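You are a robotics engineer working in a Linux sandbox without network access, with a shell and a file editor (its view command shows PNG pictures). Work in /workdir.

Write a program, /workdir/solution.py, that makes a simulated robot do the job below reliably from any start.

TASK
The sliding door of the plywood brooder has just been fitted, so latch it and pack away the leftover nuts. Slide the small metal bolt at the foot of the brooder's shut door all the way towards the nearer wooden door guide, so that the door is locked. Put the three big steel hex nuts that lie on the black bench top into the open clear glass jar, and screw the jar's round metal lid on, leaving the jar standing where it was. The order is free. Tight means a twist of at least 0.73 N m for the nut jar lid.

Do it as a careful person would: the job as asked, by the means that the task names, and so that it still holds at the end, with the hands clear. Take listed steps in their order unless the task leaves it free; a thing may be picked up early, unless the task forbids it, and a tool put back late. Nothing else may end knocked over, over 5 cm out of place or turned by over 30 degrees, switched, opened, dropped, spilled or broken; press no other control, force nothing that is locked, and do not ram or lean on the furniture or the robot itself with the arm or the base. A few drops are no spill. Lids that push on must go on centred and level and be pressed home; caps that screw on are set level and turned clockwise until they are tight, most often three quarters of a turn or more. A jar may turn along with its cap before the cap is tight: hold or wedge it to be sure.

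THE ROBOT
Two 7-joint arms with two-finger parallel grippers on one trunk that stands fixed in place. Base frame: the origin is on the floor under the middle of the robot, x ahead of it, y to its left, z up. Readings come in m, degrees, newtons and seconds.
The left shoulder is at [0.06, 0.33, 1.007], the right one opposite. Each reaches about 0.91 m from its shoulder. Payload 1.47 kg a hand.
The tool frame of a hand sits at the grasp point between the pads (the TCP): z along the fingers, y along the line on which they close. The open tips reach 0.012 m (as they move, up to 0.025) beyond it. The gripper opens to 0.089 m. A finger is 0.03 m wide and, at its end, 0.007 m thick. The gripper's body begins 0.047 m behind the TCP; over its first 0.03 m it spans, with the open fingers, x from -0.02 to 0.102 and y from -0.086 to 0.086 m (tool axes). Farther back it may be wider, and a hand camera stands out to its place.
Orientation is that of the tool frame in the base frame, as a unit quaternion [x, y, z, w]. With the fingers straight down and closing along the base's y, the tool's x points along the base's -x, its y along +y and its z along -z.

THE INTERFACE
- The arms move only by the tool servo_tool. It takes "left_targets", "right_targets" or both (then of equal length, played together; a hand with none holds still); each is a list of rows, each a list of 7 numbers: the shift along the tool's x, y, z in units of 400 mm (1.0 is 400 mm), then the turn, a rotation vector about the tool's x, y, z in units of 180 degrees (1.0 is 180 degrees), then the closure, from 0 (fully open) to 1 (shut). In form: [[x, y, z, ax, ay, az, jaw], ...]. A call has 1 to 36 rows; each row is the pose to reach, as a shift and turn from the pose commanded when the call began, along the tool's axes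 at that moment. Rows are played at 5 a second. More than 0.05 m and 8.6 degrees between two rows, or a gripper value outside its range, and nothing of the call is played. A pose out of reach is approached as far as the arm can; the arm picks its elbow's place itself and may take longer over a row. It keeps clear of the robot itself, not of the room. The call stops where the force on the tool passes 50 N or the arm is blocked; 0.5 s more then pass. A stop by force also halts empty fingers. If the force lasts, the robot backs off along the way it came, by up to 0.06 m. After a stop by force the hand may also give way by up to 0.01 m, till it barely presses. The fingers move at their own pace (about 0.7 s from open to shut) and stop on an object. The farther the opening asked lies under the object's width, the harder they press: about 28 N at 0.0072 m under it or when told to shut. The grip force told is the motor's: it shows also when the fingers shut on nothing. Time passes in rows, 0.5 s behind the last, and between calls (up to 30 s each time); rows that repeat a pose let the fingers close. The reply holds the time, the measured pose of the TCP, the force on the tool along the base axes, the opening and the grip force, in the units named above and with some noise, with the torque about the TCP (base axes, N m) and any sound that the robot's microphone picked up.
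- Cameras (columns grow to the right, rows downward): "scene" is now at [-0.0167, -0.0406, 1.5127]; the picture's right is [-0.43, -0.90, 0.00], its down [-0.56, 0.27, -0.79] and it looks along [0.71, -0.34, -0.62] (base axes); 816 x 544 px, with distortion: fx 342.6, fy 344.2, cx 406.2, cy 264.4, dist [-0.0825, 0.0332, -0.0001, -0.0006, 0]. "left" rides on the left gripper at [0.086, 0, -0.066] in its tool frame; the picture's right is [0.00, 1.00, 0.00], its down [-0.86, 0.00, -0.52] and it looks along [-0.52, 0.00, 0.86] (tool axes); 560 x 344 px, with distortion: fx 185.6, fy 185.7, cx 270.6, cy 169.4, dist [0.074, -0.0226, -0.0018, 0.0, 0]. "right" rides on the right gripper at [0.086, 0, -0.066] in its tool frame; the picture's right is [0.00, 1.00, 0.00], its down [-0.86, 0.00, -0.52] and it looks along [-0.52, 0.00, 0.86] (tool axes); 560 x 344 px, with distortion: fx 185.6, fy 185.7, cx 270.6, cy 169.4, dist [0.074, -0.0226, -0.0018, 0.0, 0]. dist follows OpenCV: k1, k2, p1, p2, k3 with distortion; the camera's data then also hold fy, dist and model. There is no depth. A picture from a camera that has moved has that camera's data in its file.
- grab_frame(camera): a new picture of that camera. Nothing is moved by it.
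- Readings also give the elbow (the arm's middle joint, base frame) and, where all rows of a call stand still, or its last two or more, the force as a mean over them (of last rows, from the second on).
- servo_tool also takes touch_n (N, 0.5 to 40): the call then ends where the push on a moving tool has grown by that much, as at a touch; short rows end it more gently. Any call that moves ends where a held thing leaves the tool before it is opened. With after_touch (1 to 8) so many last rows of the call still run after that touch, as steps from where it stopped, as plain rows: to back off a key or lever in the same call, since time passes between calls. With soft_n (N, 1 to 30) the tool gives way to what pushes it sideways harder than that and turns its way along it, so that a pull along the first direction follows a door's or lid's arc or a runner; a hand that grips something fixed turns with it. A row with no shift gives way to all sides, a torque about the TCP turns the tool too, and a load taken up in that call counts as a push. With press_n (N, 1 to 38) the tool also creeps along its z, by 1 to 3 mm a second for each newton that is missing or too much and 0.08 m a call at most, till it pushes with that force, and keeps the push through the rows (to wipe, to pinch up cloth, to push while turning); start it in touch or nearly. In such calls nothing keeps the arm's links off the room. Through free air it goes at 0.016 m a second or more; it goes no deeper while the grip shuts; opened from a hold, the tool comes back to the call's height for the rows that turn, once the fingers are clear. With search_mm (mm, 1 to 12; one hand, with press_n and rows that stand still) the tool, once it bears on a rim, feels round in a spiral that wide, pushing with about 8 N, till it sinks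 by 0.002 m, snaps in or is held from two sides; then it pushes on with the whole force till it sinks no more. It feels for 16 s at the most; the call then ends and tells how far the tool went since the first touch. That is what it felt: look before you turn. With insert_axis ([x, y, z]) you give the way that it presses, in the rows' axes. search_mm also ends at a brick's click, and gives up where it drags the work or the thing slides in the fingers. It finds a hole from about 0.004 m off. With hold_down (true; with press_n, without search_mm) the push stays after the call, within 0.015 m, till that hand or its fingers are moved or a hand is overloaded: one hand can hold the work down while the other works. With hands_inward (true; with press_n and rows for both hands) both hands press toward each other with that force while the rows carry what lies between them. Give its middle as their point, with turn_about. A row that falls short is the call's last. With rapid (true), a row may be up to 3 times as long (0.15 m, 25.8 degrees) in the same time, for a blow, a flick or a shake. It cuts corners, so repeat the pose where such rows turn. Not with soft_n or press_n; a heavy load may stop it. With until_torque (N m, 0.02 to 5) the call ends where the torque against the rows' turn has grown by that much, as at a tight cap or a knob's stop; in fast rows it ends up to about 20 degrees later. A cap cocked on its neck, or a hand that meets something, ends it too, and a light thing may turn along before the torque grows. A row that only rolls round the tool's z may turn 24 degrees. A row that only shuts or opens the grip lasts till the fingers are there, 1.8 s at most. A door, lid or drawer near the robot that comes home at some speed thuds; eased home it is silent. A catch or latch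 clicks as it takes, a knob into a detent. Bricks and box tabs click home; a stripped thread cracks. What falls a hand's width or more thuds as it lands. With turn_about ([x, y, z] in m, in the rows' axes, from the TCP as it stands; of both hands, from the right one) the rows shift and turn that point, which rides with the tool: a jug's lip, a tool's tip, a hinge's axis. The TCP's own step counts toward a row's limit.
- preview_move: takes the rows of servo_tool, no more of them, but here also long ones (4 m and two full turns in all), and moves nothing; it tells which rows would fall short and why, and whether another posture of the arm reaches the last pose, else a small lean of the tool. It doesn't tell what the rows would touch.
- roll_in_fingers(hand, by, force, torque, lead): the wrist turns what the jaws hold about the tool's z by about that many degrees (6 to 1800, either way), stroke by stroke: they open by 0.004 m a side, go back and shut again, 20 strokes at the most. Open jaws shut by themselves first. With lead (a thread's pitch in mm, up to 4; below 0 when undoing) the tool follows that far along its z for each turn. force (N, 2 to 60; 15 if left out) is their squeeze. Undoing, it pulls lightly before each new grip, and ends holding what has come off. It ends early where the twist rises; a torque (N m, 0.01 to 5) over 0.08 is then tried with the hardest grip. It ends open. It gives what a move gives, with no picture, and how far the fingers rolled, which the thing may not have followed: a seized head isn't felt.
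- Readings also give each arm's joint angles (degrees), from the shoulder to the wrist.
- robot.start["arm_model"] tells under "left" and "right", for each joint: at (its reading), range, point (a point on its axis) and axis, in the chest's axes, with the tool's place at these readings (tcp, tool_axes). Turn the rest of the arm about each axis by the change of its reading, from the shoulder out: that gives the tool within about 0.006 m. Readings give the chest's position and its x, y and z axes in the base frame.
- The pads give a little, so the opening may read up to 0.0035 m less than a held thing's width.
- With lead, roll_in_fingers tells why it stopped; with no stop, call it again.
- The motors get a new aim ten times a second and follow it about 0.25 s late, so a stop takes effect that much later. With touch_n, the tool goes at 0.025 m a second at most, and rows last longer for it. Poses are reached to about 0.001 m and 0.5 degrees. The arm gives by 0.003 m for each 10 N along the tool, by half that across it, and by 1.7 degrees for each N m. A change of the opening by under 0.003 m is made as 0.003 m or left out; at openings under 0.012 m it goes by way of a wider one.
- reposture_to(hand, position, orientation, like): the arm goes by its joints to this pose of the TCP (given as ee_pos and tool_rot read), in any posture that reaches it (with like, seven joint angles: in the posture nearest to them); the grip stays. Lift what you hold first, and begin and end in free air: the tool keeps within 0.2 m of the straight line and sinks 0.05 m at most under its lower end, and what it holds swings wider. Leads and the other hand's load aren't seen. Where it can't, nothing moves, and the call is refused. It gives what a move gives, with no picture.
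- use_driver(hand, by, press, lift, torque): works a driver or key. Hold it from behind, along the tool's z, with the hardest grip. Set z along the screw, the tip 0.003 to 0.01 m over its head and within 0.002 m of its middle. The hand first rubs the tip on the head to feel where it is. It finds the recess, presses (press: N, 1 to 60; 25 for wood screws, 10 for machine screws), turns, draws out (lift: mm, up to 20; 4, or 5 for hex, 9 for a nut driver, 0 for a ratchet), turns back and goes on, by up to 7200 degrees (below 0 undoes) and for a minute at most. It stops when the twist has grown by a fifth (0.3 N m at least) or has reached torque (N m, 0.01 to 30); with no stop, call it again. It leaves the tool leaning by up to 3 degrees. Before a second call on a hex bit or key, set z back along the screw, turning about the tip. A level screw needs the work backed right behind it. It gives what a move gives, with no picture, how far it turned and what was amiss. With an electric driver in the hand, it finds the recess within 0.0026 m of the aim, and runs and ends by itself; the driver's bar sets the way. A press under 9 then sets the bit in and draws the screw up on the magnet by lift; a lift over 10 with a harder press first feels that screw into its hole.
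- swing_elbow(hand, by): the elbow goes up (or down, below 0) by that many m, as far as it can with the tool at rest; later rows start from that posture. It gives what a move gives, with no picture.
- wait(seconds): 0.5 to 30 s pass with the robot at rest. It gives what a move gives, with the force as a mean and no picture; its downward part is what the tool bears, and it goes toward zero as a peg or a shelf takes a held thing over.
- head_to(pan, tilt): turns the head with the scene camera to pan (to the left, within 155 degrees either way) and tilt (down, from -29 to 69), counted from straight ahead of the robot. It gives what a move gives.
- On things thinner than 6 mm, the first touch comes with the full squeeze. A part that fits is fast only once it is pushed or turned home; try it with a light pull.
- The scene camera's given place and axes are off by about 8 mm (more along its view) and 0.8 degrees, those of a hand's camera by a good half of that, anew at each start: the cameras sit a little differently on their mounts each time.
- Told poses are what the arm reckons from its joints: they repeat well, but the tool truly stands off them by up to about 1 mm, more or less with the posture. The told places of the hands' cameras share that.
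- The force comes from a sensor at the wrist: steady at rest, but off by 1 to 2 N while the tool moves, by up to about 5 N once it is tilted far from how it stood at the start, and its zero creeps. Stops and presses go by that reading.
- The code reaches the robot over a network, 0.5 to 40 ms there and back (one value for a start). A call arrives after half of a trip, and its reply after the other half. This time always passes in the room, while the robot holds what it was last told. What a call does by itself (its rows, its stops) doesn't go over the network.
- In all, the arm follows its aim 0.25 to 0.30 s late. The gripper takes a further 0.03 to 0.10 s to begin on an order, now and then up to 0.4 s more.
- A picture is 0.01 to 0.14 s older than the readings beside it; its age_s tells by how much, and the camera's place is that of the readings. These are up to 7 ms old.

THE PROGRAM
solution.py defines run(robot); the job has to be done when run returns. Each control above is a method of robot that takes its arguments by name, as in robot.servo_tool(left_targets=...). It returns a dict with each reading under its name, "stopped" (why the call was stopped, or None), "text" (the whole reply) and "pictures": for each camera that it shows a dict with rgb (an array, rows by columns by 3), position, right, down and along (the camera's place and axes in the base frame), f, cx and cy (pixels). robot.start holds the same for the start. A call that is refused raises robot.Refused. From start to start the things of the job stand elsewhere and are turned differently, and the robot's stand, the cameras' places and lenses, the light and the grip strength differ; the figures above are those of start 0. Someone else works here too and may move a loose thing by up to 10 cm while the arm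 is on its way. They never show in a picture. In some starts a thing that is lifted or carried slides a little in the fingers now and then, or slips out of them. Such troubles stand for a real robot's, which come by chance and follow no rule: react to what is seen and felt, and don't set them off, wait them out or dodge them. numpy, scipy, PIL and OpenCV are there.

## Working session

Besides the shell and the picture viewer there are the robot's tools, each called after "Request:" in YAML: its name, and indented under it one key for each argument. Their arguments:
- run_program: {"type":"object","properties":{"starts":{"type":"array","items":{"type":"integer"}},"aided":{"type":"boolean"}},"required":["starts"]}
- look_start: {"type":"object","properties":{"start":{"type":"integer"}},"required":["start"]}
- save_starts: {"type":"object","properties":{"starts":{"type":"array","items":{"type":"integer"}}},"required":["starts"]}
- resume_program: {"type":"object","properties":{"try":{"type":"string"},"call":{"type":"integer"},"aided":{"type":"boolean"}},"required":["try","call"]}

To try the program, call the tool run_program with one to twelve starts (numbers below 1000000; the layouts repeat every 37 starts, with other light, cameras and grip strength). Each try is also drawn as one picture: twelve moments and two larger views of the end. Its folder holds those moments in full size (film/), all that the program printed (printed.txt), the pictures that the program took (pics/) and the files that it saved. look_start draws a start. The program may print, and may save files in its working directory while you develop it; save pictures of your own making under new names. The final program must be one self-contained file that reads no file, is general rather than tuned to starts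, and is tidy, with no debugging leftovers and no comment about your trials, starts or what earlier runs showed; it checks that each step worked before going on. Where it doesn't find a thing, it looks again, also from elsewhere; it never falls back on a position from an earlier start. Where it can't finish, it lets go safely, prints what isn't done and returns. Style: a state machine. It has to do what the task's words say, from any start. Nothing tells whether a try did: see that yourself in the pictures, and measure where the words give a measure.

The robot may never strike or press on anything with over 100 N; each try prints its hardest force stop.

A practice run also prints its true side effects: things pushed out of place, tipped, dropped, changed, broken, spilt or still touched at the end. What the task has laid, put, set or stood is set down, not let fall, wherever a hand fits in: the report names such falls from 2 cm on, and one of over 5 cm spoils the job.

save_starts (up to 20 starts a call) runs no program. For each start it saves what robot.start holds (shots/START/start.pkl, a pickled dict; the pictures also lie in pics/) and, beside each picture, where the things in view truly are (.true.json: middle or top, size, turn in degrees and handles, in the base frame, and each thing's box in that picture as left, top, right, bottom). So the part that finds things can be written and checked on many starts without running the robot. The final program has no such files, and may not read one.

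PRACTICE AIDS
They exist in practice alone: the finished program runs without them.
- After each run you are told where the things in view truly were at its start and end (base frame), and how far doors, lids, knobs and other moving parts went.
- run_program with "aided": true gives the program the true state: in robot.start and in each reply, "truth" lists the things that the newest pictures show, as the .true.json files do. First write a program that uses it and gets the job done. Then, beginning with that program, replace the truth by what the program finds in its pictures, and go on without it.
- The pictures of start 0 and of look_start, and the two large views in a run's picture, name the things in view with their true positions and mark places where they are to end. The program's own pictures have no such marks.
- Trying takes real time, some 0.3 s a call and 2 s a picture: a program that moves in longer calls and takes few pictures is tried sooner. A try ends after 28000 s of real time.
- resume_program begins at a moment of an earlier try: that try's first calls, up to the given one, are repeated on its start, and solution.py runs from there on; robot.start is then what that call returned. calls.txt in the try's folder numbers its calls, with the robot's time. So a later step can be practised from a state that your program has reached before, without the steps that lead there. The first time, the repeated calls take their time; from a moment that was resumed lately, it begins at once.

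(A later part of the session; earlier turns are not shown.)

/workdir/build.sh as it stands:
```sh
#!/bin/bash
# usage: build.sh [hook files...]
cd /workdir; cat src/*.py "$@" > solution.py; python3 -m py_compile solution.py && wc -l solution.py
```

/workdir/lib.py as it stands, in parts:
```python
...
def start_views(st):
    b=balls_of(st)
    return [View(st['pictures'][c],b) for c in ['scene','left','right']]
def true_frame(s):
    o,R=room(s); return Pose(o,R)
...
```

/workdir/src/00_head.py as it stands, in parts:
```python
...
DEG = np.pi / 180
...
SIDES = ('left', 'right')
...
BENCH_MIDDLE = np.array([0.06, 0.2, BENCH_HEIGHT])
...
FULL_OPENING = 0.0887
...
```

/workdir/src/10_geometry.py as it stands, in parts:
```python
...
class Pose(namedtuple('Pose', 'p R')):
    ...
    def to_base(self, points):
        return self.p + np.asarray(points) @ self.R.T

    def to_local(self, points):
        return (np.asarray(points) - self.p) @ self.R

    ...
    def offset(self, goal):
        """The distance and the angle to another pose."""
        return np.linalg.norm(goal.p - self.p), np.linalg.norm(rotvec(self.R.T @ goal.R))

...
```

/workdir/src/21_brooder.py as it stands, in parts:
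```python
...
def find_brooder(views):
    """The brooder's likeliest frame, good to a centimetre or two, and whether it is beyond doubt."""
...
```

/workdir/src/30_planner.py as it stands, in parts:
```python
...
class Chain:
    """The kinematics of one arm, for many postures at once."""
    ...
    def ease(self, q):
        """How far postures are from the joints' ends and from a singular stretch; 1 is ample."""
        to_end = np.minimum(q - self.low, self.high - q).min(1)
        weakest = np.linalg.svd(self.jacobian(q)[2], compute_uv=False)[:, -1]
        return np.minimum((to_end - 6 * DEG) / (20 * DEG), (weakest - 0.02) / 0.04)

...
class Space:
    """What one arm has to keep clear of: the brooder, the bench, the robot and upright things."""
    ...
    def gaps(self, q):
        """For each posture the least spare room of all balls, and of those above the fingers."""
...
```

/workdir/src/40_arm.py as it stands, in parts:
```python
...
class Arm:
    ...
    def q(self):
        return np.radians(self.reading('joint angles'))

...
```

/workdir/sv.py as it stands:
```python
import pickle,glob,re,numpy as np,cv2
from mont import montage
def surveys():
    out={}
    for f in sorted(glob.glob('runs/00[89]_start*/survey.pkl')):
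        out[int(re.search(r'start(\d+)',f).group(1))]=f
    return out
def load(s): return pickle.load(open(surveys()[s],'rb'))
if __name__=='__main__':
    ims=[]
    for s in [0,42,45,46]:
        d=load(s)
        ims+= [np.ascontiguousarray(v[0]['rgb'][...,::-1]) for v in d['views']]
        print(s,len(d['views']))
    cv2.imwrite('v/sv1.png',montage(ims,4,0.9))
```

```bash
cd /workdir && cat src/50_job.py
```

```text
# ---------------------------------------------------------------- the job

class State(Enum):
    SEARCH = auto()
    LOOK_ROUND = auto()
    MAKE_ROOM = auto()
    CALIBRATE = auto()
    SURVEY = auto()
    CHOOSE = auto()
    LATCH = auto()
    FETCH_NUT = auto()
    DROP_NUT = auto()
    FETCH_LID = auto()
    SEAT_LID = auto()
    HOLD_JAR = auto()
    SCREW_LID = auto()
    TIGHTEN_LID = auto()
    RELEASE_JAR = auto()
    RECOVER = auto()
    FINISH = auto()
    END = auto()


Stroke = namedtuple('Stroke', 'start angle')


class Job:
    """The state machine: each state is the method of its name, and returns the next state."""

    PATIENCE = 8        # setbacks allowed in any one state

    def __init__(self, robot):
        self.rig = Rig(robot)
        self.worker, self.helper = self.rig.arms
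        self.rng = np.random.default_rng(0)
        self.setbacks = Counter()
        self.views = [self.rig.view_of(picture) for picture in robot.start['pictures'].values()]
        self.guesses, self.frame = [], None                 # the brooder's frame
        self.nuts, self.lid, self.jar = [], None, None      # the middles of their tops
        self.doubted = []       # places where a close look missed what the survey had found
        self.travel = 0.0       # of the bolt
        self.nuts_in_jar = 0
        self.capped = False
        self.stroke = None      # where the hand takes hold of the lid, and how far it can turn
        self.turned = 0.0       # how far the lid has been screwed on
        self.twist = 0.0        # the most that the lid has taken, N m
        self.surveyed = False   # whether nothing was handled since the last survey

    def run(self):
        state = State.SEARCH
        while state is not State.END:
            try:
                state = getattr(self, state.name.lower())()
            except Setback as setback:
                print(f'{state.name}: {setback}')
                state = self.after_setback(state, setback)
        undone = self.undone()
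        print('Not done: ' + '; '.join(undone) + '.' if undone else
              f'Done: door latched, nuts in the jar, lid tightened to {self.twist:.2f} N m.')

    def after_setback(self, state, setback):
        self.setbacks[state] += 1
        if state is State.FINISH:
            return State.END
        if self.setbacks[state] > self.PATIENCE:
            return State.FINISH
        if self.frame is None or isinstance(setback, Lost):
            self.frame = None
            return State.LOOK_ROUND
        if isinstance(setback, OutOfReach) and not self.worker.load:
            self.worker, self.helper = self.helper, self.worker
        return State.RECOVER

    def undone(self):
        checks = [(self.latched, 'the door is not latched'),
                  (self.nuts_in_jar >= NUT_COUNT and not self.nuts,
                   f'only {self.nuts_in_jar} nuts are known to be in the jar'),
                  (self.capped, 'the lid is not on the jar'),
                  (self.twist >= TIGHT, 'the lid is not tight')]
        return [complaint for done, complaint in checks if not done]

    @property
    def latched(self):
        return self.travel > BOLT_TRAVEL - 0.0025

    @property
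    def tight(self):
        """A margin is asked for at first, and given up if new holds cannot win it."""
        return self.twist >= (SURELY_TIGHT if self.setbacks[State.TIGHTEN_LID] < 4 else TIGHT)

    # ------------------------------------------------------------ getting about

    def planner(self, arm, opening=FULL_OPENING, without=None, other_arm=None):
        """A planner for an arm among the known things, leaving out the one at a given place."""
        things = [(nut, NUT_RADIUS + 0.003, nut[2]) for nut in self.nuts]
        things += [(top, LID_RADIUS + 0.004, top[2]) for top in (self.lid, self.jar) if top is not None]
        things = [thing for thing in things if without is None or flat_distance(thing[0], without) > 0.01]
        if self.jar is None:
            things.append((self.frame.to_base(BENCH_MIDDLE), 0.2, BENCH_HEIGHT + JAR_HEIGHT + 0.007))
        if other_arm is None:
            other_arm = (self.helper if arm is self.worker else self.worker).balls()
        return Planner(Space(arm.chain, opening, self.frame, things, other_arm), self.rng)

    def start_on(self, arm, options, purpose, **surroundings):
        """Takes an arm to the beginning of the best of these paths, and returns that path."""
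        plan = self.planner(arm, **surroundings).choose(arm.q, options)
        if plan is None:
            raise OutOfReach(f'the {arm.side} arm has no clear way to {purpose}')
        arm.begin(plan)
        return plan.poses

    def park(self, arm):
        self.start_on(arm, parking_options(arm, self.frame.to_base(BENCH_MIDDLE)), 'stand aside')

    def view_from(self, aim, distance, azimuth, leans):
        self.start_on(self.worker, viewpoints(self.frame, aim, distance, azimuth, leans), 'a viewpoint')
        return self.worker.look()

    def bench_views(self):
        """Three views of the bench from different sides, varied after setbacks."""
        off = (0, 25, -25)[sum(self.setbacks.values()) % 3]
        return [self.view_from(BENCH_MIDDLE, distance, azimuth + off, leans)
                for distance, azimuth, leans in ((0.38, 125, (-15, -5, 5)), (0.3, 20, (-15, -5, -25)),
                                                 (0.33, -60, (-15, -25, -5)))]

    def door_view(self):
        return self.view_from([0.04, 0.0, 0.94], 0.27, 90, (20, 10, 30))

    # ------------------------------------------------------------ looking

    def on_bench(self, place):
        local = self.frame.to_local(place)[:2]
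        return np.all((WORK_AREA[0] < local) & (local < WORK_AREA[1]))

    def find(self, views, feature, expected=None, reach=None):
        """Where views show a feature: anywhere on the bench, or within reach of its known place."""
        middle, half = (expected, reach) if reach else (self.frame.to_base(BENCH_MIDDLE), 0.26)
        places = locate(views, feature, middle, half, expected)
        return [place for place in places if self.on_bench(place)]

    def take_stock(self, views):
        """Notes where these views show the jar, the lid and the nuts."""
        lids = self.find(views, LID_TOP, self.lid)
        jars = self.find(views, JAR_MOUTH if lids else JAR_CAP, self.jar)
        if not jars:
            raise Setback('the jar is not to be seen' if lids else 'the lid is not to be seen')
        self.lid, self.jar, self.capped = lids[0] if lids else None, jars[0], not lids
        self.nuts = [nut for nut in self.find(views, NUT_TOP)
                     if flat_distance(nut, self.jar) > JAR_RADIUS + 0.008][:NUT_COUNT]
        self.surveyed = True

    def confirm(self, view, feature, top):
        """The exact place of a thing that ought to lie at top; a setback if it has gone."""
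        found = self.find([view], feature, top, 0.012)
        if found and flat_distance(found[0], top) < 0.005:
            return found[0]
        if any(flat_distance(place, top) < 0.004 for place in self.doubted):
            return top
        self.doubted.append(top)
        raise Setback(f'the {feature.name} is not seen where it was')

    def watch_jar(self, view):
        """Makes sure that the open jar has not been put in the hand's way."""
        jars = self.find([view], JAR_MOUTH._replace(least=0.6), self.jar)
        if jars and flat_distance(jars[0], self.jar) > 0.008:
            raise Setback('the jar has been moved')

    # ------------------------------------------------------------ states: finding things

    def search(self):
        guess, sure = find_brooder(self.views)
        self.guesses = self.guesses[-2:] + [guess]
        if not sure and sum(alike(guess, other) for other in self.guesses) < 3:
            raise Lost('the brooder is not clearly seen')
        self.frame = guess
        middle = self.frame.to_base(BENCH_MIDDLE)
        self.worker, self.helper = sorted(
            self.rig.arms, key=lambda arm: flat_distance(arm.chain.shoulder, middle))
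        return State.MAKE_ROOM

    def look_round(self):
        """Takes new pictures with the hands high above all furniture, facing where the door may be."""
        guess = self.guesses[-1]
        for arm, other in (self.rig.arms, self.rig.arms[::-1]):
            arm.slide(arm.pose.at_height(max(arm.pose.p[2], CLEAR_HEIGHT)))
            if arm.pose.p[2] > CLEAR_HEIGHT - 0.055:
                planner = Planner(Space(arm.chain, arm.opening, guess, [], other.balls()), self.rng)
                for plan in planner.direct(arm.q, lookout_options(guess, self.rng))[:1]:
                    arm.slide(plan.poses[0])
        x, y, _ = guess.to_base(BENCH_MIDDLE)
        pan = np.arctan2(y, x) / DEG + (0, 0, 0, 50, -50, 100, -100)[self.setbacks[State.SEARCH] % 7]
        self.rig.call('head_to', pan=float(np.clip(pan, -120, 120)), tilt=42.0)
        self.views = self.views[-3:] + [self.rig.look(camera) for camera in ('scene', *SIDES)]
        return State.SEARCH

    def make_room(self):
        self.park(self.helper)
        return State.CALIBRATE if self.worker.mount_error is None else State.SURVEY

    def calibrate(self):
        views = [self.door_view()] + self.bench_views()
        mount_error = calibrate(views, self.frame)
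        self.frame = refine_brooder(views, self.frame)
        self.worker.mount_error = mount_error
        self.take_stock(views[1:])
        return State.CHOOSE

    def survey(self):
        self.take_stock(self.bench_views())
        return State.CHOOSE

    def choose(self):
        if not self.latched:
            return State.LATCH
        if self.nuts and not self.capped:
            return State.FETCH_NUT
        if not self.surveyed:
            return State.SURVEY
        if not self.capped:
            if self.nuts_in_jar < NUT_COUNT and self.setbacks[State.CHOOSE] < 3:
                raise Setback('a nut is missing')
            return State.FETCH_LID
        return State.FINISH if self.tight else State.HOLD_JAR

    # ------------------------------------------------------------ states: the bolt

    def latch(self):
        arm, along = self.worker, -self.frame.R[:, 0]
        arm.grip(0.0)
        _, ready, home, away = self.start_on(arm, latch_options(self.frame, self.travel), 'the bolt',
                                             opening=0.0)
        if not self.capped:
            self.watch_jar(arm.look())
        if arm.feel(ready, 5):
            raise Setback('the fingers met something beside the knob')
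        self.push_home(home, along)
        arm.move(arm.pose.shifted(-0.005 * along), away, step=0.02)
        arm.grip(FULL_OPENING)
        travel = bolt_travel([self.view_from(KNOB_OPEN, 0.2, 90, (15, 5, 25, 35))], self.frame)
        if travel is None:
            raise Setback('the knob is not to be seen')
        self.travel = travel
        if not self.latched:
            raise Setback(f'the bolt has gone only {travel * 1000:.0f} mm')
        return State.CHOOSE

    def push_home(self, home, along):
        """Pushes the knob, harder each time, until it is at its stop and goes no farther."""
        arm = self.worker
        for force in BOLT_FORCES:
            before = arm.pose.p
            goal = home.shifted((0.006 + GIVE * force) * along)
            if not arm.feel(goal, force, step=0.002):
                arm.slide(arm.pose.shifted(arm.pose.p - goal.p))        # takes the load off
            if (arm.pose.p - home.p) @ along > -0.002 and (arm.pose.p - before) @ along < 0.0006:
                break

    # ------------------------------------------------------------ states: carrying

    def fetch(self, part, top):
        """Takes up the part that lies at top, and lifts it to the height for carrying."""
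        arm = self.worker
        arm.grip(part.opening)
        above, grasp, *_ = self.start_on(arm, carry_options(part, top, self.jar), f'the {part.name}',
                                         opening=part.opening, without=top)
        view = arm.look()
        self.watch_jar(view)
        seen = self.confirm(view, part.feature, top)
        grasp = grasp.shifted(seen - top)
        self.surveyed = False
        arm.move(grasp.shifted(0.1 * UP))
        if arm.feel(grasp, 5) and arm.pose.p[2] > grasp.p[2] + 0.003:
            raise Setback(f'the hand met something on its way down to the {part.name}')
        arm.grip(2 * part.radius - 0.012)
        if not arm.holds(2 * part.radius):
            raise Setback(f'the fingers did not get hold of the {part.name}')
        arm.load = Load(part, seen, arm.pose)
        arm.move(arm.load.over(seen, CARRY_LIFT), step=0.02)
        self.check_load()

    def check_load(self):
        part = self.worker.load.part
        if not self.worker.holds(2 * part.radius):
            raise Setback(f'the {part.name} has slipped out of the fingers')

    def bring_to_jar(self):
        """Carries the load over the jar, following the jar if it has been moved."""
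        arm, misses = self.worker, 0
        for _ in range(6):
            _, above, _ = self.start_on(arm, delivery_options(arm.load, self.jar, misses), 'the jar',
                                        opening=arm.opening)
            self.check_load()
            jars = self.find([arm.look()], JAR_MOUTH, self.jar, 0.15)
            misses = 0 if jars else misses + 1
            if jars:
                shift, self.jar = jars[0] - self.jar, jars[0]
                if np.linalg.norm(shift) < 0.005:
                    arm.move(above.shifted(shift), step=0.02)
                    return above.shifted(shift)
        raise Setback('the jar is not to be seen near its place')

    def fetch_nut(self):
        self.fetch(NUT, self.nuts[0])
        del self.nuts[0]
        return State.DROP_NUT

    def drop_nut(self):
        arm = self.worker
        above = self.bring_to_jar()
        mouth = above.shifted((NUT.rise - CARRY_LIFT) * UP)
        if arm.feel(mouth, 3) and arm.pose.p[2] > mouth.p[2] + 0.006:
            raise Setback('the hand met something over the jar')
        self.check_load()
        arm.grip(2 * NUT_RADIUS + 0.008)
        arm.load = None
        self.nuts_in_jar += 1
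        arm.move(above, step=0.02)
        return State.CHOOSE

    def fetch_lid(self):
        self.fetch(LID, self.lid)
        self.lid = None
        return State.SEAT_LID

    def seat_lid(self):
        arm = self.worker
        above = self.bring_to_jar()
        seat = above.shifted((LID.rise - CARRY_LIFT) * UP)
        arm.move(seat.shifted(0.016 * UP), step=0.015, within=0.0007)
        lid_alone = arm.weigh()
        touched = arm.feel(seat.shifted(-0.012 * UP), 4, step=0.002)
        self.check_load()
        resting = arm.pose
        if not touched or resting.p[2] > seat.p[2] + 0.0025:
            arm.slide(resting.shifted(0.004 * UP), step=0.002)
            if arm.weigh() - lid_alone < 0.5 * JAR_WEIGHT:      # else the jar has come along
                raise Setback('the lid did not sink onto the neck')
            arm.slide(resting, step=0.002)
        arm.grip(FULL_OPENING)
        arm.load = None
        arm.move(above, step=0.015)
        return State.SURVEY

    # ------------------------------------------------------------ states: screwing

    def hold_jar(self):
        arm, top = self.helper, self.jar

        def leaves_room(plan):
            centres, radii, _ = arm.chain.balls(plan.end[None], 2 * JAR_RADIUS)
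            planner = self.planner(self.worker, without=top, other_arm=(centres[0], radii))
            strokes = stroke_options(top)
            return bool(planner.direct(self.worker.q, strokes) or planner.postured(self.worker.q, strokes))

        self.view_from(self.frame.to_local(top), 0.3, 0, (0, -10, 10))
        arm.grip(FULL_OPENING)
        plan = self.planner(arm).choose(arm.q, hold_options(top), leaves_room)
        if plan is None:
            raise OutOfReach(f'the {arm.side} arm has no clear way to hold the jar')
        arm.begin(plan)
        _, near, hold = plan.poses
        self.confirm(self.worker.look(), JAR_CAP, top)
        arm.move(near, step=0.02)
        seen = self.confirm(self.worker.look(), JAR_CAP, top)
        self.surveyed = False
        if arm.feel(hold.shifted(seen - top), 4):
            raise Setback('the holding hand met something')
        arm.grip(2 * JAR_RADIUS + 0.003)
        arm.grip(2 * JAR_RADIUS - 0.015)
        if not arm.holds(2 * JAR_RADIUS):
            raise Setback('the holding hand did not get hold of the jar')
        across = arm.pose.R[:, 1]
        self.jar = seen + (arm.pose.p - seen) @ across * across       # the jaws have centred it
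        return State.SCREW_LID

    def screw_lid(self):
        arm, top = self.worker, self.jar
        _, start, _, end = self.start_on(arm, stroke_options(top), 'turn the lid', without=top)
        self.stroke = Stroke(start, start.offset(end)[1])
        if arm.feel(start, 5):
            raise Setback('the hand met something on its way down to the lid')
        for _ in range(round(540 * DEG / self.stroke.angle)):
            self.take_new_hold()
            begin = arm.pose
            arc = [begin.swung(top, -angle).shifted(-(0.001 + LEAD * angle) * UP)
                   for angle in np.arange(0, self.stroke.angle + DEG, 4 * DEG)]
            seated = arm.play(arc, until_torque=SEATED)
            self.turned += begin.offset(arm.pose)[1]
            if seated:
                return State.TIGHTEN_LID
        raise Setback('the lid turns without coming to its seat')

    def take_new_hold(self):
        """Grips the lid at the beginning of a stroke; returns the twist that the free hand reads."""
        arm = self.worker
        arm.grip(FULL_OPENING)
        arm.move(self.stroke.start.shifted(-min(0.003, LEAD * self.turned) * UP))
        zero = arm.twist_about(self.jar)
        arm.grip(2 * LID_RADIUS - 0.015)
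        if not (arm.holds(2 * LID_RADIUS) and self.helper.holds(2 * JAR_RADIUS)):
            raise Setback('the hands do not have hold of the lid and the jar')
        return zero

    def tighten_lid(self):
        """Twists slowly while measuring; where the fingers slip first, brisk twists carry further."""
        arm = self.worker
        zero = self.take_new_hold()
        for _ in range(20):
            arm.play([arm.pose.swung(self.jar, -1.5 * DEG)] * 3)
            self.twist = max(self.twist, arm.twist_about(self.jar) - zero)
            if self.twist >= TIGHT_AIM:
                return State.RELEASE_JAR
        for _ in range(3):
            zero = self.take_new_hold()
            arm.play([arm.pose.swung(self.jar, -angle * DEG) for angle in (24, 48, 48)], rapid=True)
            self.twist = max(self.twist, arm.twist_about(self.jar) - zero)
        if not self.tight:
            raise Setback(f'the fingers slip at a twist of {self.twist:.2f} N m')
        return State.RELEASE_JAR

    def release_jar(self):
        self.let_go()
        self.park(self.helper)
        return State.SURVEY

    # ------------------------------------------------------------ states: getting clear

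    def let_go(self):
        """Sets down what is carried, opens both hands and draws them back to a safe height."""
        for arm in sorted(self.rig.arms, key=lambda arm: arm.pose.R[2, 2]):
            if arm.load and arm.holds(2 * arm.load.part.radius):
                self.put_back(arm)
            arm.load = None
            if arm.pose.p[2] < SAFE_HEIGHT - 0.005:
                if arm.reading('gripper_force') > 8 and arm.opening > 0.005:
                    arm.grip(arm.opening + 0.018)
                level = abs(arm.pose.R[2, 2]) < 0.5
                near_door = self.frame is not None and self.frame.to_local(arm.pose.p)[1] < 0.06
                back = arm.pose.shifted(-(0.085 if level else 0.04 if near_door else 0) * arm.pose.R[:, 2])
                arm.slide(back, back.at_height(max(back.p[2], SAFE_HEIGHT)), step=0.015)
            arm.grip(FULL_OPENING)

    def put_back(self, arm):
        load = arm.load
        arm.move(arm.pose.at_height(max(arm.pose.p[2], load.grasp.p[2] + CARRY_LIFT)))
        options = [Option(0, [load.over(load.place, CARRY_LIFT), load.grasp])]
        self.start_on(arm, options, f'put the {load.part.name} back', opening=arm.opening,
                      without=load.place)
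        arm.feel(load.grasp.shifted(-0.005 * UP), 4)

    def recover(self):
        self.let_go()
        return State.MAKE_ROOM

    def finish(self):
        self.let_go()
        return State.END


def run(robot):
    Job(robot).run()
```

```bash
cd /workdir && ./build.sh && grep -c "truth\|pickle\|open(" solution.py; cat exp/hook.py | head -80; cat exp/fault.py; cat mkf.py; cat summ.py
```

```text
1473 solution.py
0


# ======== dev hook
import pickle, traceback, re
_log = open('log.txt', 'w')
_job = [None]; _truths = {}; _state = [None]; _views = []; _n = [0]
def L(*a): print(*a, file=_log, flush=True)
def _f(v, k=3): return '[' + ' '.join(f'{x:.{k}f}' for x in np.ravel(v)) + ']'
def _loc(p): return _job[0].frame.to_local(p) if _job[0] and _job[0].frame is not None else np.array(p)
_call = Rig.call
def call(self, control, **a):
    r = _call(self, control, **a); _n[0] += 1
    side = 'left' if 'left_targets' in a or a.get('hand') == 'left' or a.get('camera') == 'left' or control == 'wait' and _job[0].worker.side == 'left' else 'right'
    rd = self.readings; F = _job[0].frame.R if _job[0] and _job[0].frame is not None else np.eye(3)
    if control == 'grab_frame':
        L(f'  #{_n[0]} pic {a["camera"]}', *[f'{t["name"][-7:]}{_f(_loc(t["centre"]))}' + (f't{t["tilt"]}' if t.get('tilt') else '') + (f'y{t["yaw"]:.0f}' if 'jar' in t['name'] else '') + (f'now{t["now"]}' if 'bolt' in t['name'] else '') for t in r.get('truth', []) if 'nut' in t['name'] or 'bolt' in t['name']])
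    else:
        rows = a.get(side + '_targets', [])
        L(f'  #{_n[0]} t{rd["clock"]:.0f} {control[:5]} {side[0]} n{len(rows)}', {k: v for k, v in a.items() if k in ('touch_n', 'until_torque', 'press_n')} or '', _f(_loc(rd[side + '_ee_pos']), 4), 'F', _f(np.array(rd[side + '_force']) @ F, 1), 'Tz', f'{rd[side + "_torque"][2]:.2f}', f'o{rd[side + "_opening"]:.4f} g{rd[side + "_gripper_force"]:.0f}', (r.get('stopped') or '')[:70], r.get('heard') or '')
    if control == 'reposture_to':
        arm = self.arms[SIDES.index(side)]; like = np.radians(a['like']); d = np.degrees(arm.q - like)
        L('   dev', f'{np.abs(d).max():.0f}', f'ease {arm.chain.ease(like[None])[0]:.2f}', _f(a['like'], 0), _f(d, 0) if np.abs(d).max() > 8 else '')
    return r
Rig.call = call
_weigh = Arm.weigh
def weigh(self):
    w = _weigh(self); L('   weight', round(w, 2)); return w
Arm.weigh = weigh
_look = Arm.look
def look(self):
    v = _look(self); _views.append((_n[0], v.camera.p, v.camera.R, v.focal, v.centre, v.dist, v.rgb.astype(np.uint8), v.open > 0.5, tuple(self.pose))); _truths[_n[0]] = (_state[0], self.rig.readings.get('truth'), self.opening); return v
Arm.look = look
def _wrap(name):
    fn = getattr(Job, name)
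    def w(self):
        _job[0] = self; _state[0] = name; L(f'== {name} #{_n[0]} t{self.rig.readings["clock"]:.0f} worker {self.worker.side}')
        try: nxt = fn(self)
        except Setback as e: L('!! ', e); raise
        if name in ('survey', 'calibrate'): L('   stock nuts', [_f(_loc(n), 4) for n in self.nuts], 'lid', None if self.lid is None else _f(_loc(self.lid), 4), 'jar', _f(_loc(self.jar), 4), self.capped)
        if name == 'latch': L('   travel', self.travel)
        return nxt
    setattr(Job, name, w)
for _s in State:
    if _s is not State.END: _wrap(_s.name.lower())
_locate = locate
def locate(views, feature, middle, half, expected=None):
    r = _locate(views, feature, middle, half, expected)
    def sc(p):
        s = [np.where(seen, s, 0).max() for s, seen in (feature.response(Layer(v, Pose(p, np.eye(3)), 0.002)) for v in views)]
        return np.mean(sorted(s)[-2:])
    L('   see', feature.name, len(views), half, *[f'{_f(_loc(p), 4)}{sc(p):.2f}' for p in r]); return r
_choose = Planner.choose
def choose(self, q, options, acceptable=None):
    p = _choose(self, q, options, acceptable)
    L('   plan', None if p is None else f'cost {p.cost:.2f} route {len(p.route)} az {(p.poses[0].azimuth - np.arctan2(*self.space.frame.R[1::-1, 0])) / DEG % 360:.0f} lean {np.arccos(min(1, -p.poses[0].R[2, 2])) / DEG * np.sign(-p.poses[0].R[2, 0]):.0f}'); return p
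Planner.choose = choose
_run = run
def run(robot):
    try: _run(robot)
    except Exception: L(traceback.format_exc()); raise
    finally:
        j = _job[0]
        pickle.dump(dict(truths=_truths, views=_views, frame=None if j.frame is None else tuple(j.frame)), open('views.pkl', 'wb'))


# ======== fault injection (dev)
_fault = {}
_init = Job.__init__
def init(self, robot):
    _init(self, robot)
    key = np.array(list(robot.start['left_ee_pos']) + list(robot.start['right_ee_pos']) + list(robot.start['head pan, tilt']))
    _fault.update(min(FAULTS, key=lambda e: np.abs(np.array(e[0]) - key).sum())[1]); L('FAULT', _fault)
    if _fault.get('nolatch', True): self.travel = 0.022
Job.__init__ = init
_stock = Job.take_stock
def stock(self, views):
    _stock(self, views)
    if _fault.get('nonuts'): self._all_nuts = self.nuts; self.nuts = []; self.nuts_in_jar = 3
Job.take_stock = stock
_planner = Job.planner
def planner(self, *a, **k):
    keep = self.nuts; self.nuts = getattr(self, '_all_nuts', keep)
    try: return _planner(self, *a, **k)
    finally: self.nuts = keep
Job.planner = planner
_fetch = Job.fetch
def fetch(self, part, top, *a):
    arm = self.worker
    if part is NUT and 'edge' in _fault:
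        az = _fault.pop('edge'); arm.grip(part.opening)
        top = min(self.nuts, key=lambda n: self.frame.to_local(n)[0] * _fault.get('which', 1)); P = None
        for h in (0.0, 0.008, 0.016, 0.03):
            opts = []
            for a, (l0, l1) in product(range(0, 360, 15), ((22, -48), (12, -58), (-45, 25))):
                g = grasp_pose(NUT, top, a * DEG, l0 * DEG); c = top - 0.0065 * UP
                R = hand_axes(a * DEG, l1 * DEG); spin = R @ g.R.T
                e = Pose(c + spin @ (g.p - c) + (0.012 + h) * UP, R)
                opts.append(Option(abs((a - az + 180) % 360 - 180) / 60, [g.shifted(0.08 * UP), g, g.shifted(0.08 * UP), e.shifted(0.06 * UP), e]))
            plan = self.planner(arm, opening=0.04, without=top).choose(arm.q, opts)
            if plan: break
        L('edge h', h); arm.begin(plan); P = plan.poses
        arm.feel(P[1], 5); arm.grip(0.018); arm.move(P[2], P[3], P[4].shifted(0.01 * UP)); arm.feel(P[4], 2, step=0.002)
        arm.grip(0.045); arm.move(P[3]); self.surveyed = False
        raise Setback('injected: on edge')
    _fetch(self, part, top, *a)
    if part is LID and 'off' in _fault:
        dx, dy, dz = _fault.pop('off'); ld = arm.load
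        arm.load = Load(part, ld.place, ld.grasp.shifted(ld.grasp.R[:, 1] * dy + heading(ld.grasp.azimuth) * dx + dz * UP))
    if part is LID and 'tilt' in _fault:
        ld = arm.load; spin = turn(ld.grasp.R[:, 1], _fault.pop('tilt') * DEG)
        arm.load = Load(part, ld.place, Pose(ld.place + spin @ (ld.grasp.p - ld.place), spin @ ld.grasp.R))
_bring = Job.bring_to_jar
def bring(self):
    arm = self.worker; name = arm.load.part.name
    if _fault.get('drop', [0])[0] == name:
        _, dx, dy = _fault.pop('drop'); above = _bring(self)
        arm.move(above.shifted(self.frame.R @ [dx, dy, 0])); arm.grip(arm.opening + 0.014); arm.grip(0.0); self.check_load()
    return _bring(self)
Job.fetch, Job.bring_to_jar = fetch, bring
_w = Arm.weigh
def w2(self):
    w = _w(self)
    if _fault.get('accept'): _fault['accept'] += 1; return w + (3 if _fault['accept'] == 3 else 0)
    return w
Arm.weigh = w2
_choose_state = Job.choose
def choose_state(self):
    nxt = _choose_state(self)
    m = _fault.get('belief')
    if m and nxt.name == m[0]:
        _fault.pop('belief'); d = self.frame.R @ [m[2], m[3], 0]
        if m[1] == 'nut': self.nuts[0] = self.nuts[0] + d
        else: setattr(self, m[1], getattr(self, m[1]) + d)
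    return nxt
Job.choose = choose_state
import sys,pickle,subprocess
F=eval(sys.argv[1]); rows=[]
for s,f in F.items():
    st=pickle.load(open(f'shots/{s}/start.pkl','rb'))
    rows.append(([float(x) for x in list(st['left_ee_pos'])+list(st['right_ee_pos'])+list(st['head pan, tilt'])],f))
open('exp/table.py','w').write('\nFAULTS = '+repr(rows)+'\n')
subprocess.run('./build.sh exp/hook.py exp/table.py exp/fault.py',shell=True); print(list(F))
from ds import *
import sys,re
for run in sys.argv[1:]:
    log=open(run+'/log.txt').read(); D,F=labelled(run); T=pickle.load(open(run+'/views.pkl','rb'))['truths']
    sl=[]; 
    for n,state,v,t in D:
        if state=='seat_lid' and 'lid' in t: sl.append('L%d'%round((t['lid'][2]-v.tool.p[2])*1000))
        if state=='drop_nut':
            c=[x for x,_ in t['nuts'] if x[2]>1.0]
            if c: l=v.tool.to_local(c[0])*1000; sl.append('n(%d,%d)'%(round(l[0]),round(l[2])))
    mins={}
    for m in re.finditer(r'see (capped jar|\w+) (\d) ([\d.]+) (.*)',log):
        sc=[float(x) for x in re.findall(r'\](\d\.\d+)',m[4])]
        if sc and not (m[1]=='jar' and m[2]=='1' and m[3]=='0.26'): k=m[1][:3]+m[2]; mins[k]=min(mins.get(k,9),sc[0])
    injar=max([sum(flat_distance(x,t['jar'])<0.03 and x[2]<0.95 for x,_ in t['nuts']) for n,state,v,t in D if 'jar' in t]+[0])
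    print(run[5:],'in',injar,*sl,' '.join(f'{k}:{v:.2f}' for k,v in sorted(mins.items()) if v<0.8),'|',*[x[:46]+';' for x in re.findall(r'!!  (.*)',log)])
```

Request:
run_program:
  starts: [2000,2001,2002]

```text
start 2000: the program ran to its end; ended at 292 s after 140 calls; force stops 0; side effects: none; picture: runs/030_start2000/film.png
truly, at the start (base frame, m): brooder door bolt middle [0.689, -0.12, 0.916], slid to 0.022 (shut 0.0, open 0.022); m-sixteen hex nut middle [0.643, 0.035, 0.886], turned -135.0 degrees; nut jar middle [0.523, 0.043, 0.931], turned -135.0 degrees; m-sixteen hex nut middle [0.7, 0.092, 0.886], turned -135.0 degrees; m-sixteen hex nut middle [0.559, -0.064, 0.886], turned -135.0 degrees; nut jar lid middle [0.622, 0.142, 0.886], turned -135.0 degrees; vice jaw middle [0.557, 0.232, 0.821], slid to 0.096 (shut 0.0, open 0.1)
truly, at the end (base frame, m): brooder door bolt middle [0.673, -0.136, 0.916], slid to -0.0 (shut 0.0, open 0.022); m-sixteen hex nut middle [0.514, 0.029, 0.924], turned -177.0 degrees; nut jar middle [0.524, 0.042, 0.931], turned -135.0 degrees; m-sixteen hex nut middle [0.524, 0.046, 0.89], turned -134.0 degrees; m-sixteen hex nut middle [0.525, 0.042, 0.903], turned -133.0 degrees; nut jar lid middle [0.524, 0.042, 0.981], turned -33.0 degrees; brooder door middle [0.752, -0.085, 1.038], slid to -0.0 (shut 0.0, open 0.25); vice jaw middle [0.557, 0.232, 0.821], slid to 0.096 (shut 0.0, open 0.1); vice handle middle [0.54, 0.249, 0.747], turned to 4320.0 degrees (shut 0.0, open 4500.0)
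truly, parts that move: brooder door bolt slides from 0 (shut) to 22 (open) mm: 22 at the start, -0 to 22 on the way, -0 at the end; vice jaw slides from 0 (shut) to 100 (open) mm: 96 at the start, 96 to 96 on the way, 96 at the end; brooder door slides from 0 (shut) to 250 (open) mm: -0 at the start, -0 to -0 on the way, -0 at the end; vice handle turns from 0 (shut) to 4500 (open) degrees: 4320 at the start, 4320 to 4320 on the way, 4320 at the end
Done: door latched, nuts in the jar, lid tightened to 0.96 N m.

start 2001: the program ran to its end; ended at 287 s after 145 calls; force stops 0; side effects: none; picture: runs/030_start2001/film.png
truly, at the start (base frame, m): brooder door bolt middle [0.632, -0.247, 0.916], slid to 0.022 (shut 0.0, open 0.022); m-sixteen hex nut middle [0.587, -0.092, 0.886], turned -135.0 degrees; nut jar middle [0.467, -0.085, 0.931], turned -135.0 degrees; m-sixteen hex nut middle [0.643, -0.035, 0.886], turned -135.0 degrees; m-sixteen hex nut middle [0.502, -0.191, 0.886], turned -135.0 degrees; brooder door middle [0.695, -0.213, 1.038], slid to -0.0 (shut 0.0, open 0.25)
truly, at the end (base frame, m): brooder door bolt middle [0.617, -0.263, 0.916], slid to 0.0 (shut 0.0, open 0.022); m-sixteen hex nut middle [0.471, -0.081, 0.903], turned -111.0 degrees; nut jar middle [0.465, -0.084, 0.931], turned -136.0 degrees; m-sixteen hex nut middle [0.461, -0.08, 0.916], turned -137.0 degrees; m-sixteen hex nut middle [0.462, -0.088, 0.89], turned -135.0 degrees; nut jar lid middle [0.465, -0.084, 0.981], turned -28.0 degrees; brooder door middle [0.695, -0.213, 1.038], slid to -0.0 (shut 0.0, open 0.25); vice jaw middle [0.592, 0.197, 0.821], slid to 0.096 (shut 0.0, open 0.1)
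truly, parts that move: brooder door bolt slides from 0 (shut) to 22 (open) mm: 22 at the start, -0 to 22 on the way, 0 at the end; brooder door slides from 0 (shut) to 250 (open) mm: -0 at the start, -0 to -0 on the way, -0 at the end; vice jaw slides from 0 (shut) to 100 (open) mm: 96 at the start, 96 to 96 on the way, 96 at the end; vice handle turns from 0 (shut) to 4500 (open) degrees: 4320 at the start, 4320 to 4320 on the way, 4320 at the end
Done: door latched, nuts in the jar, lid tightened to 1.00 N m.

start 2002: the program ran to its end; ended at 339 s after 171 calls; force stops 0; side effects: none; picture: runs/030_start2002/film.png
truly, at the start (base frame, m): brooder door bolt middle [0.345, -0.622, 0.916], slid to 0.022 (shut 0.0, open 0.022); m-sixteen hex nut middle [0.423, -0.48, 0.886], turned 180.0 degrees; nut jar middle [0.343, -0.39, 0.931], turned 180.0 degrees; m-sixteen hex nut middle [0.503, -0.48, 0.886], turned 180.0 degrees; m-sixteen hex nut middle [0.293, -0.49, 0.886], turned 180.0 degrees; brooder door middle [0.414, -0.642, 1.038], slid to -0.0 (shut 0.0, open 0.25); nut jar lid middle [0.483, -0.39, 0.886], turned 180.0 degrees
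truly, at the end (base frame, m): brooder door bolt middle [0.323, -0.622, 0.916], slid to -0.0 (shut 0.0, open 0.022); m-sixteen hex nut middle [0.342, -0.406, 0.896], turned 150.0 degrees; nut jar middle [0.341, -0.391, 0.931], turned 178.0 degrees; m-sixteen hex nut middle [0.339, -0.379, 0.909], turned 177.0 degrees; m-sixteen hex nut middle [0.346, -0.375, 0.89], turned 152.0 degrees; nut jar lid middle [0.341, -0.391, 0.981], turned -83.0 degrees; brooder door middle [0.414, -0.642, 1.038], slid to -0.0 (shut 0.0, open 0.25); vice jaw middle [0.608, -0.28, 0.821], slid to 0.096 (shut 0.0, open 0.1)
truly, parts that move: brooder door bolt slides from 0 (shut) to 22 (open) mm: 22 at the start, -0 to 22 on the way, -0 at the end; brooder door slides from 0 (shut) to 250 (open) mm: -0 at the start, -0 to -0 on the way, -0 at the end; vice jaw slides from 0 (shut) to 100 (open) mm: 96 at the start, 96 to 96 on the way, 96 at the end; vice handle turns from 0 (shut) to 4500 (open) degrees: 4320 at the start, 4320 to 4320 on the way, 4320 at the end
CALIBRATE: the right arm has no clear way to a viewpoint
MAKE_ROOM: reposture_to was refused: it found no way there; nothing moved
CALIBRATE: the left arm has no clear way to a viewpoint
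Done: door latched, nuts in the jar, lid tightened to 0.98 N m.
```

View /workdir/runs/030_start2002/film.png

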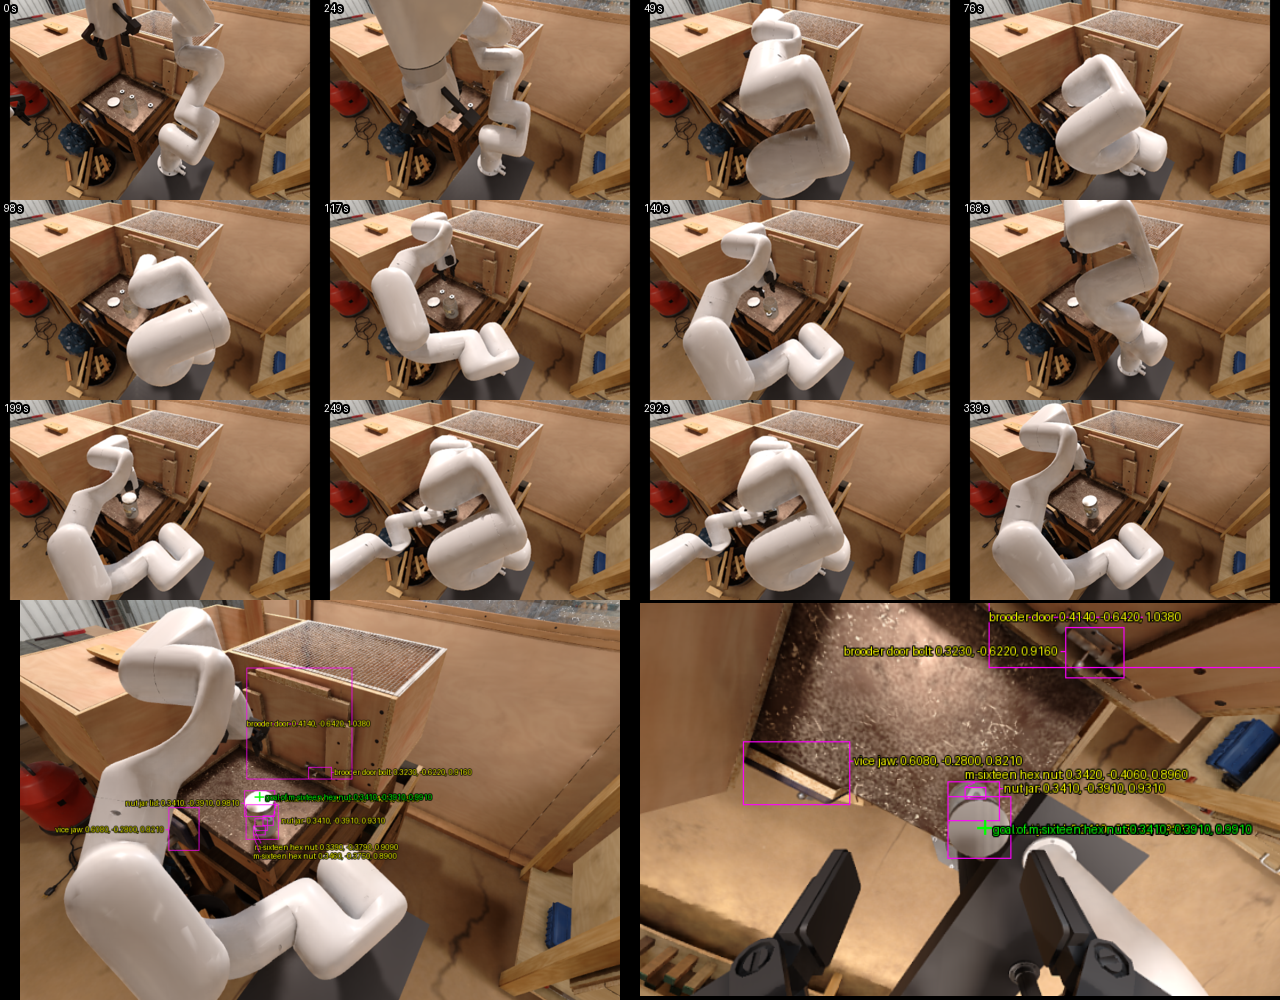

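```bash
cd /workdir && cat runs/030_start2002/calls.txt | cut -c1-220 | head -40; ls runs/030_start2002
```

```text
1 3.5 s servo_tool
2 12.9 s servo_tool
3 14.2 s servo_tool
4 16.9 s servo_tool
5 18.2 s servo_tool
6 21.8 s reposture_to
7 23.9 s reposture_to
8 24.8 s servo_tool
9 26.4 s servo_tool
10 27.7 s servo_tool
11 28.7 s servo_tool
12 34.7 s reposture_to
13 36.5 s reposture_to
14 38.2 s reposture_to
15 40.3 s reposture_to
16 42.0 s servo_tool
17 42.0 s grab_frame
18 44.7 s servo_tool
19 44.7 s grab_frame
20 48.6 s servo_tool
21 48.6 s grab_frame
22 50.8 s reposture_to
23 52.6 s reposture_to
24 54.4 s reposture_to
25 55.3 s servo_tool
26 55.3 s grab_frame
27 59.9 s servo_tool
28 62.3 s servo_tool
29 62.3 s grab_frame
30 70.1 s servo_tool
31 72.1 s servo_tool
32 76.2 s servo_tool
33 78.5 s servo_tool
34 80.8 s servo_tool
35 82.7 s servo_tool
36 85.8 s servo_tool
37 85.8 s grab_frame
38 87.6 s servo_tool
39 90.4 s servo_tool
40 90.4 s grab_frame
calls.txt
film
film.png
pics
printed.txt
solution.py
```

```bash
cd /workdir && cp solution.py solution_safe_ctx7.py && ./build.sh exp/hook.py && cat lg.sh lib.py ds.py dev.py | head -150
```

```text
1536 solution.py
#!/bin/bash
# lg.sh run from to : compact log
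awk -v a=$2 -v b=$3 'NR>=a && NR<=b' $1/log.txt | sed 's/or bolt\[[^]]*\]now[-0-9.]*//; s/hex nut/N/g; s/nut jar/J/; s/jar lid/L/; s/the force on the tool changed by as much as was asked/TOUCH/; s/{.touch_n.: \([0-9]*\)}/tn\1/; s/0\.\([0-9]\)/.\1/g; s/ servo / /' | cut -c1-${4:-170}
import glob
def source(upto='99'):
    return ''.join(open(f).read() for f in sorted(glob.glob('/workdir/src/*.py')) if f.split('/')[-1][:2]<=upto)
exec(source())
from dev import *
import sv
def balls_of(st,qs=None,openings=None):
    cs,rs=[],[]
    for s in SIDES:
        ch=Chain(st,s); q=np.radians(st[s+'_joint angles'])
        c,r,_=ch.balls(q[None],st[s+'_opening']); cs.append(c[0]); rs.append(r)
    return np.concatenate(cs),np.concatenate(rs)
def start_views(st):
    b=balls_of(st)
    return [View(st['pictures'][c],b) for c in ['scene','left','right']]
def true_frame(s):
    o,R=room(s); return Pose(o,R)
def survey_views(s):
    d=sv.load(s); out=[]
    for pic,p,R in d['views']:
        c,r,_=hand_balls(FULL_OPENING)
        out.append(View(pic,(Pose(p,R).to_base(c),r)))
    return out,d
def bgr(x): return np.ascontiguousarray(np.clip(x,0,255).astype(np.uint8)[...,::-1])
def calibrated(s):
    vs,d=survey_views(s); e=pickle.load(open('cal.pkl','rb'))[s]
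    [v.correct(e) for v in vs]
    return vs,d
def truth_of(s):
    th=things(s); names=list(th)
    jar=[th[n] for n in names if 'jar' in n and 'lid' not in n][0]; lid=[th[n] for n in names if 'lid' in n][0]
    return np.array(th['nuts']),np.array(lid['centre']),np.array(jar['centre'])
def truth_of(s):
    th=things(s); F=true_frame(s)
    lid=th['nut jar lid']['centre'] if 'nut jar lid' in th else F.to_base([0.138,0.232,0.886])
    jar=th['nut jar']['centre'] if 'nut jar' in th else F.to_base([-0.002,0.232,0.931])
    nuts=th['nuts'] if len(th['nuts'])==3 else F.to_base([[-0.052,0.132,.886],[0.078,0.142,.886],[0.158,0.142,.886]])
    return np.array(nuts),np.array(lid),np.array(jar)
def run_views(run):
    d=pickle.load(open(f'{run}/views.pkl','rb')); out={}
    for n,p,R,f,c,dist,rgb,op,tool in d['views']:
        v=View(dict(position=p,right=R[:,0],down=R[:,1],along=R[:,2],f=f[0],fy=f[1],cx=c[0],cy=c[1],dist=dist,rgb=rgb))
        v.open=op.astype(np.float32); v.tool=Pose(*tool); out[n]=v
    return out,Pose(*d['frame'])
def masked(v,gain=1.0):
    im=bgr(v.rgb*gain); e=cv2.morphologyEx(v.open,cv2.MORPH_GRADIENT,np.ones((2,2)))>0; im[e]=(0,255,0); return im
from lib import *
def labelled(run):
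    """[(n,state,view,{'lid':top,'jar':top,'nuts':[(top,tilt)]})], frame; truth carried forward"""
    V,F=run_views(run); T=pickle.load(open(run+'/views.pkl','rb'))['truths']; out=[]; last={}
    for n,v in V.items():
        state,truth,o=T[n]
        cur=dict(last); nuts=[]
        for t in truth or []:
            c=np.array(t['centre'])
            if t['name']=='nut jar lid': cur['lid']=c+0.0065*UP
            elif t['name']=='nut jar': cur['jar']=np.append(c[:2],0.983)
            elif 'hex' in t['name']: nuts.append((c+0.0065*UP,t.get('tilt',0)))
        cur['nuts']=nuts; last=cur; out.append((n,state,v,cur))
    return out,F
import json,pickle,numpy as np,cv2,os
from mont import montage
def load_start(s): return pickle.load(open(f'shots/{s%37}/start.pkl','rb'))
def things(s):
    th={'nuts':[]}
    for c in ['scene','left','right']:
        for t in json.load(open(f'shots/{s%37}/pics/000_{c}.true.json'))['things']:
            if 'hex nut' in t['name']:
                if t['centre'] not in th['nuts']: th['nuts'].append(t['centre'])
            else: th[t['name']]=t
    return th
def room(s):
    th=things(s); b=th['brooder door bolt']
    a=np.array(b['axis']); a/=np.linalg.norm(a)
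    R=np.column_stack([a,np.cross([0,0,1],a),[0,0,1]])
    o=np.array(b['centre']); o[2]=0
    return o,R
def proj(c,P):
    P=np.asarray(P,float)-np.array(c['position'])
    x=P@np.array(c['right']);y=P@np.array(c['down']);z=P@np.array(c['along'])
    z=np.where(z<1e-3,np.nan,z)
    x=x/z;y=y/z
    k1,k2,p1,p2,k3=c['dist'];r2=x*x+y*y
    r2=np.where(r2>3.6,np.nan,r2)
    g=1+k1*r2+k2*r2*r2+k3*r2**3
    xd=x*g+2*p1*x*y+p2*(r2+2*x*x); yd=y*g+p1*(r2+2*y*y)+2*p2*x*y
    return np.stack([c['f']*xd+c['cx'],c['fy']*yd+c['cy']],-1)
def rect(c,o,u,v,ur,vr,res):
    U,V=np.meshgrid(np.arange(ur[0],ur[1],res*np.sign(ur[1]-ur[0])),np.arange(vr[0],vr[1],res*np.sign(vr[1]-vr[0])))
    uv=np.nan_to_num(proj(c,o+U[...,None]*u+V[...,None]*v),nan=-10).astype(np.float32)
    return cv2.remap(np.ascontiguousarray(c['rgb'][...,::-1]),uv[...,0],uv[...,1],cv2.INTER_CUBIC)
def grid(im,ur,vr,res,step=0.05):
    im=im.copy()
    for k in range(-40,40):
        t=k*step
        x=int(round((t-ur[0])/res*np.sign(ur[1]-ur[0]))); y=int(round((t-vr[0])/res*np.sign(vr[1]-vr[0])))
        if 0<=x<im.shape[1]: im[::4,x]=(0,255,0); cv2.putText(im,f'{t*100:.0f}',(x+1,10),0,0.35,(0,255,255),1)
        if 0<=y<im.shape[0]: im[y,::4]=(0,255,0); cv2.putText(im,f'{t*100:.0f}',(1,y-1),0,0.35,(0,255,255),1)
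    return im
def loadpic(f):
    c=json.load(open(f[:-4]+'.json')); c['rgb']=cv2.imread(f)[...,::-1].copy(); return c
```

Request:
save_starts:
  starts: [2002]

```text
shots/2002: start.pkl, pics/000_scene.true.json, pics/000_right.true.json, pics/000_left.true.json
```

```bash
cd /workdir && cat > t25.py <<'E'
from lib import *
import sys
s=int(sys.argv[1]); st=pickle.load(open(f'shots/{s}/start.pkl','rb'))
F=true_frame(s)
g,sure=find_brooder(start_views(st)); print(sure, F.to_local(g.p), F.offset(g)[1]/DEG)
for side in SIDES:
    ch=Chain(st,side); q=np.radians(st[side+'_joint angles'])
    print(side,np.round(np.degrees(q)),'tcp',F.to_local(st[side+'_ee_pos']).round(3),'ease',ch.ease(q[None]))
    for fr in (F,g):
        sp=Space(ch,FULL_OPENING,fr,[(fr.to_base(BENCH_MIDDLE),0.2,0.99)],None); print('  gap',sp.gaps(q[None]))
E
python3 t25.py 2002
```

```text
True [-0.0009988  -0.00093678  0.        ] 0.504458503166013
left [  38.    3.    8.   79.   -0.   98. -134.] tcp [0.046 0.616 1.174] ease [1.5426601]
  gap (array([0.0451]), array([0.0451]))
  gap (array([0.0451]), array([0.0451]))
right [  87.  -45.  -30.   83.  -30.  134. -137.] tcp [-0.039  0.275  1.285] ease [1.615]
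  gap (array([-0.00073932]), array([-0.00073932]))
  gap (array([0.00042314]), array([0.00042314]))
```

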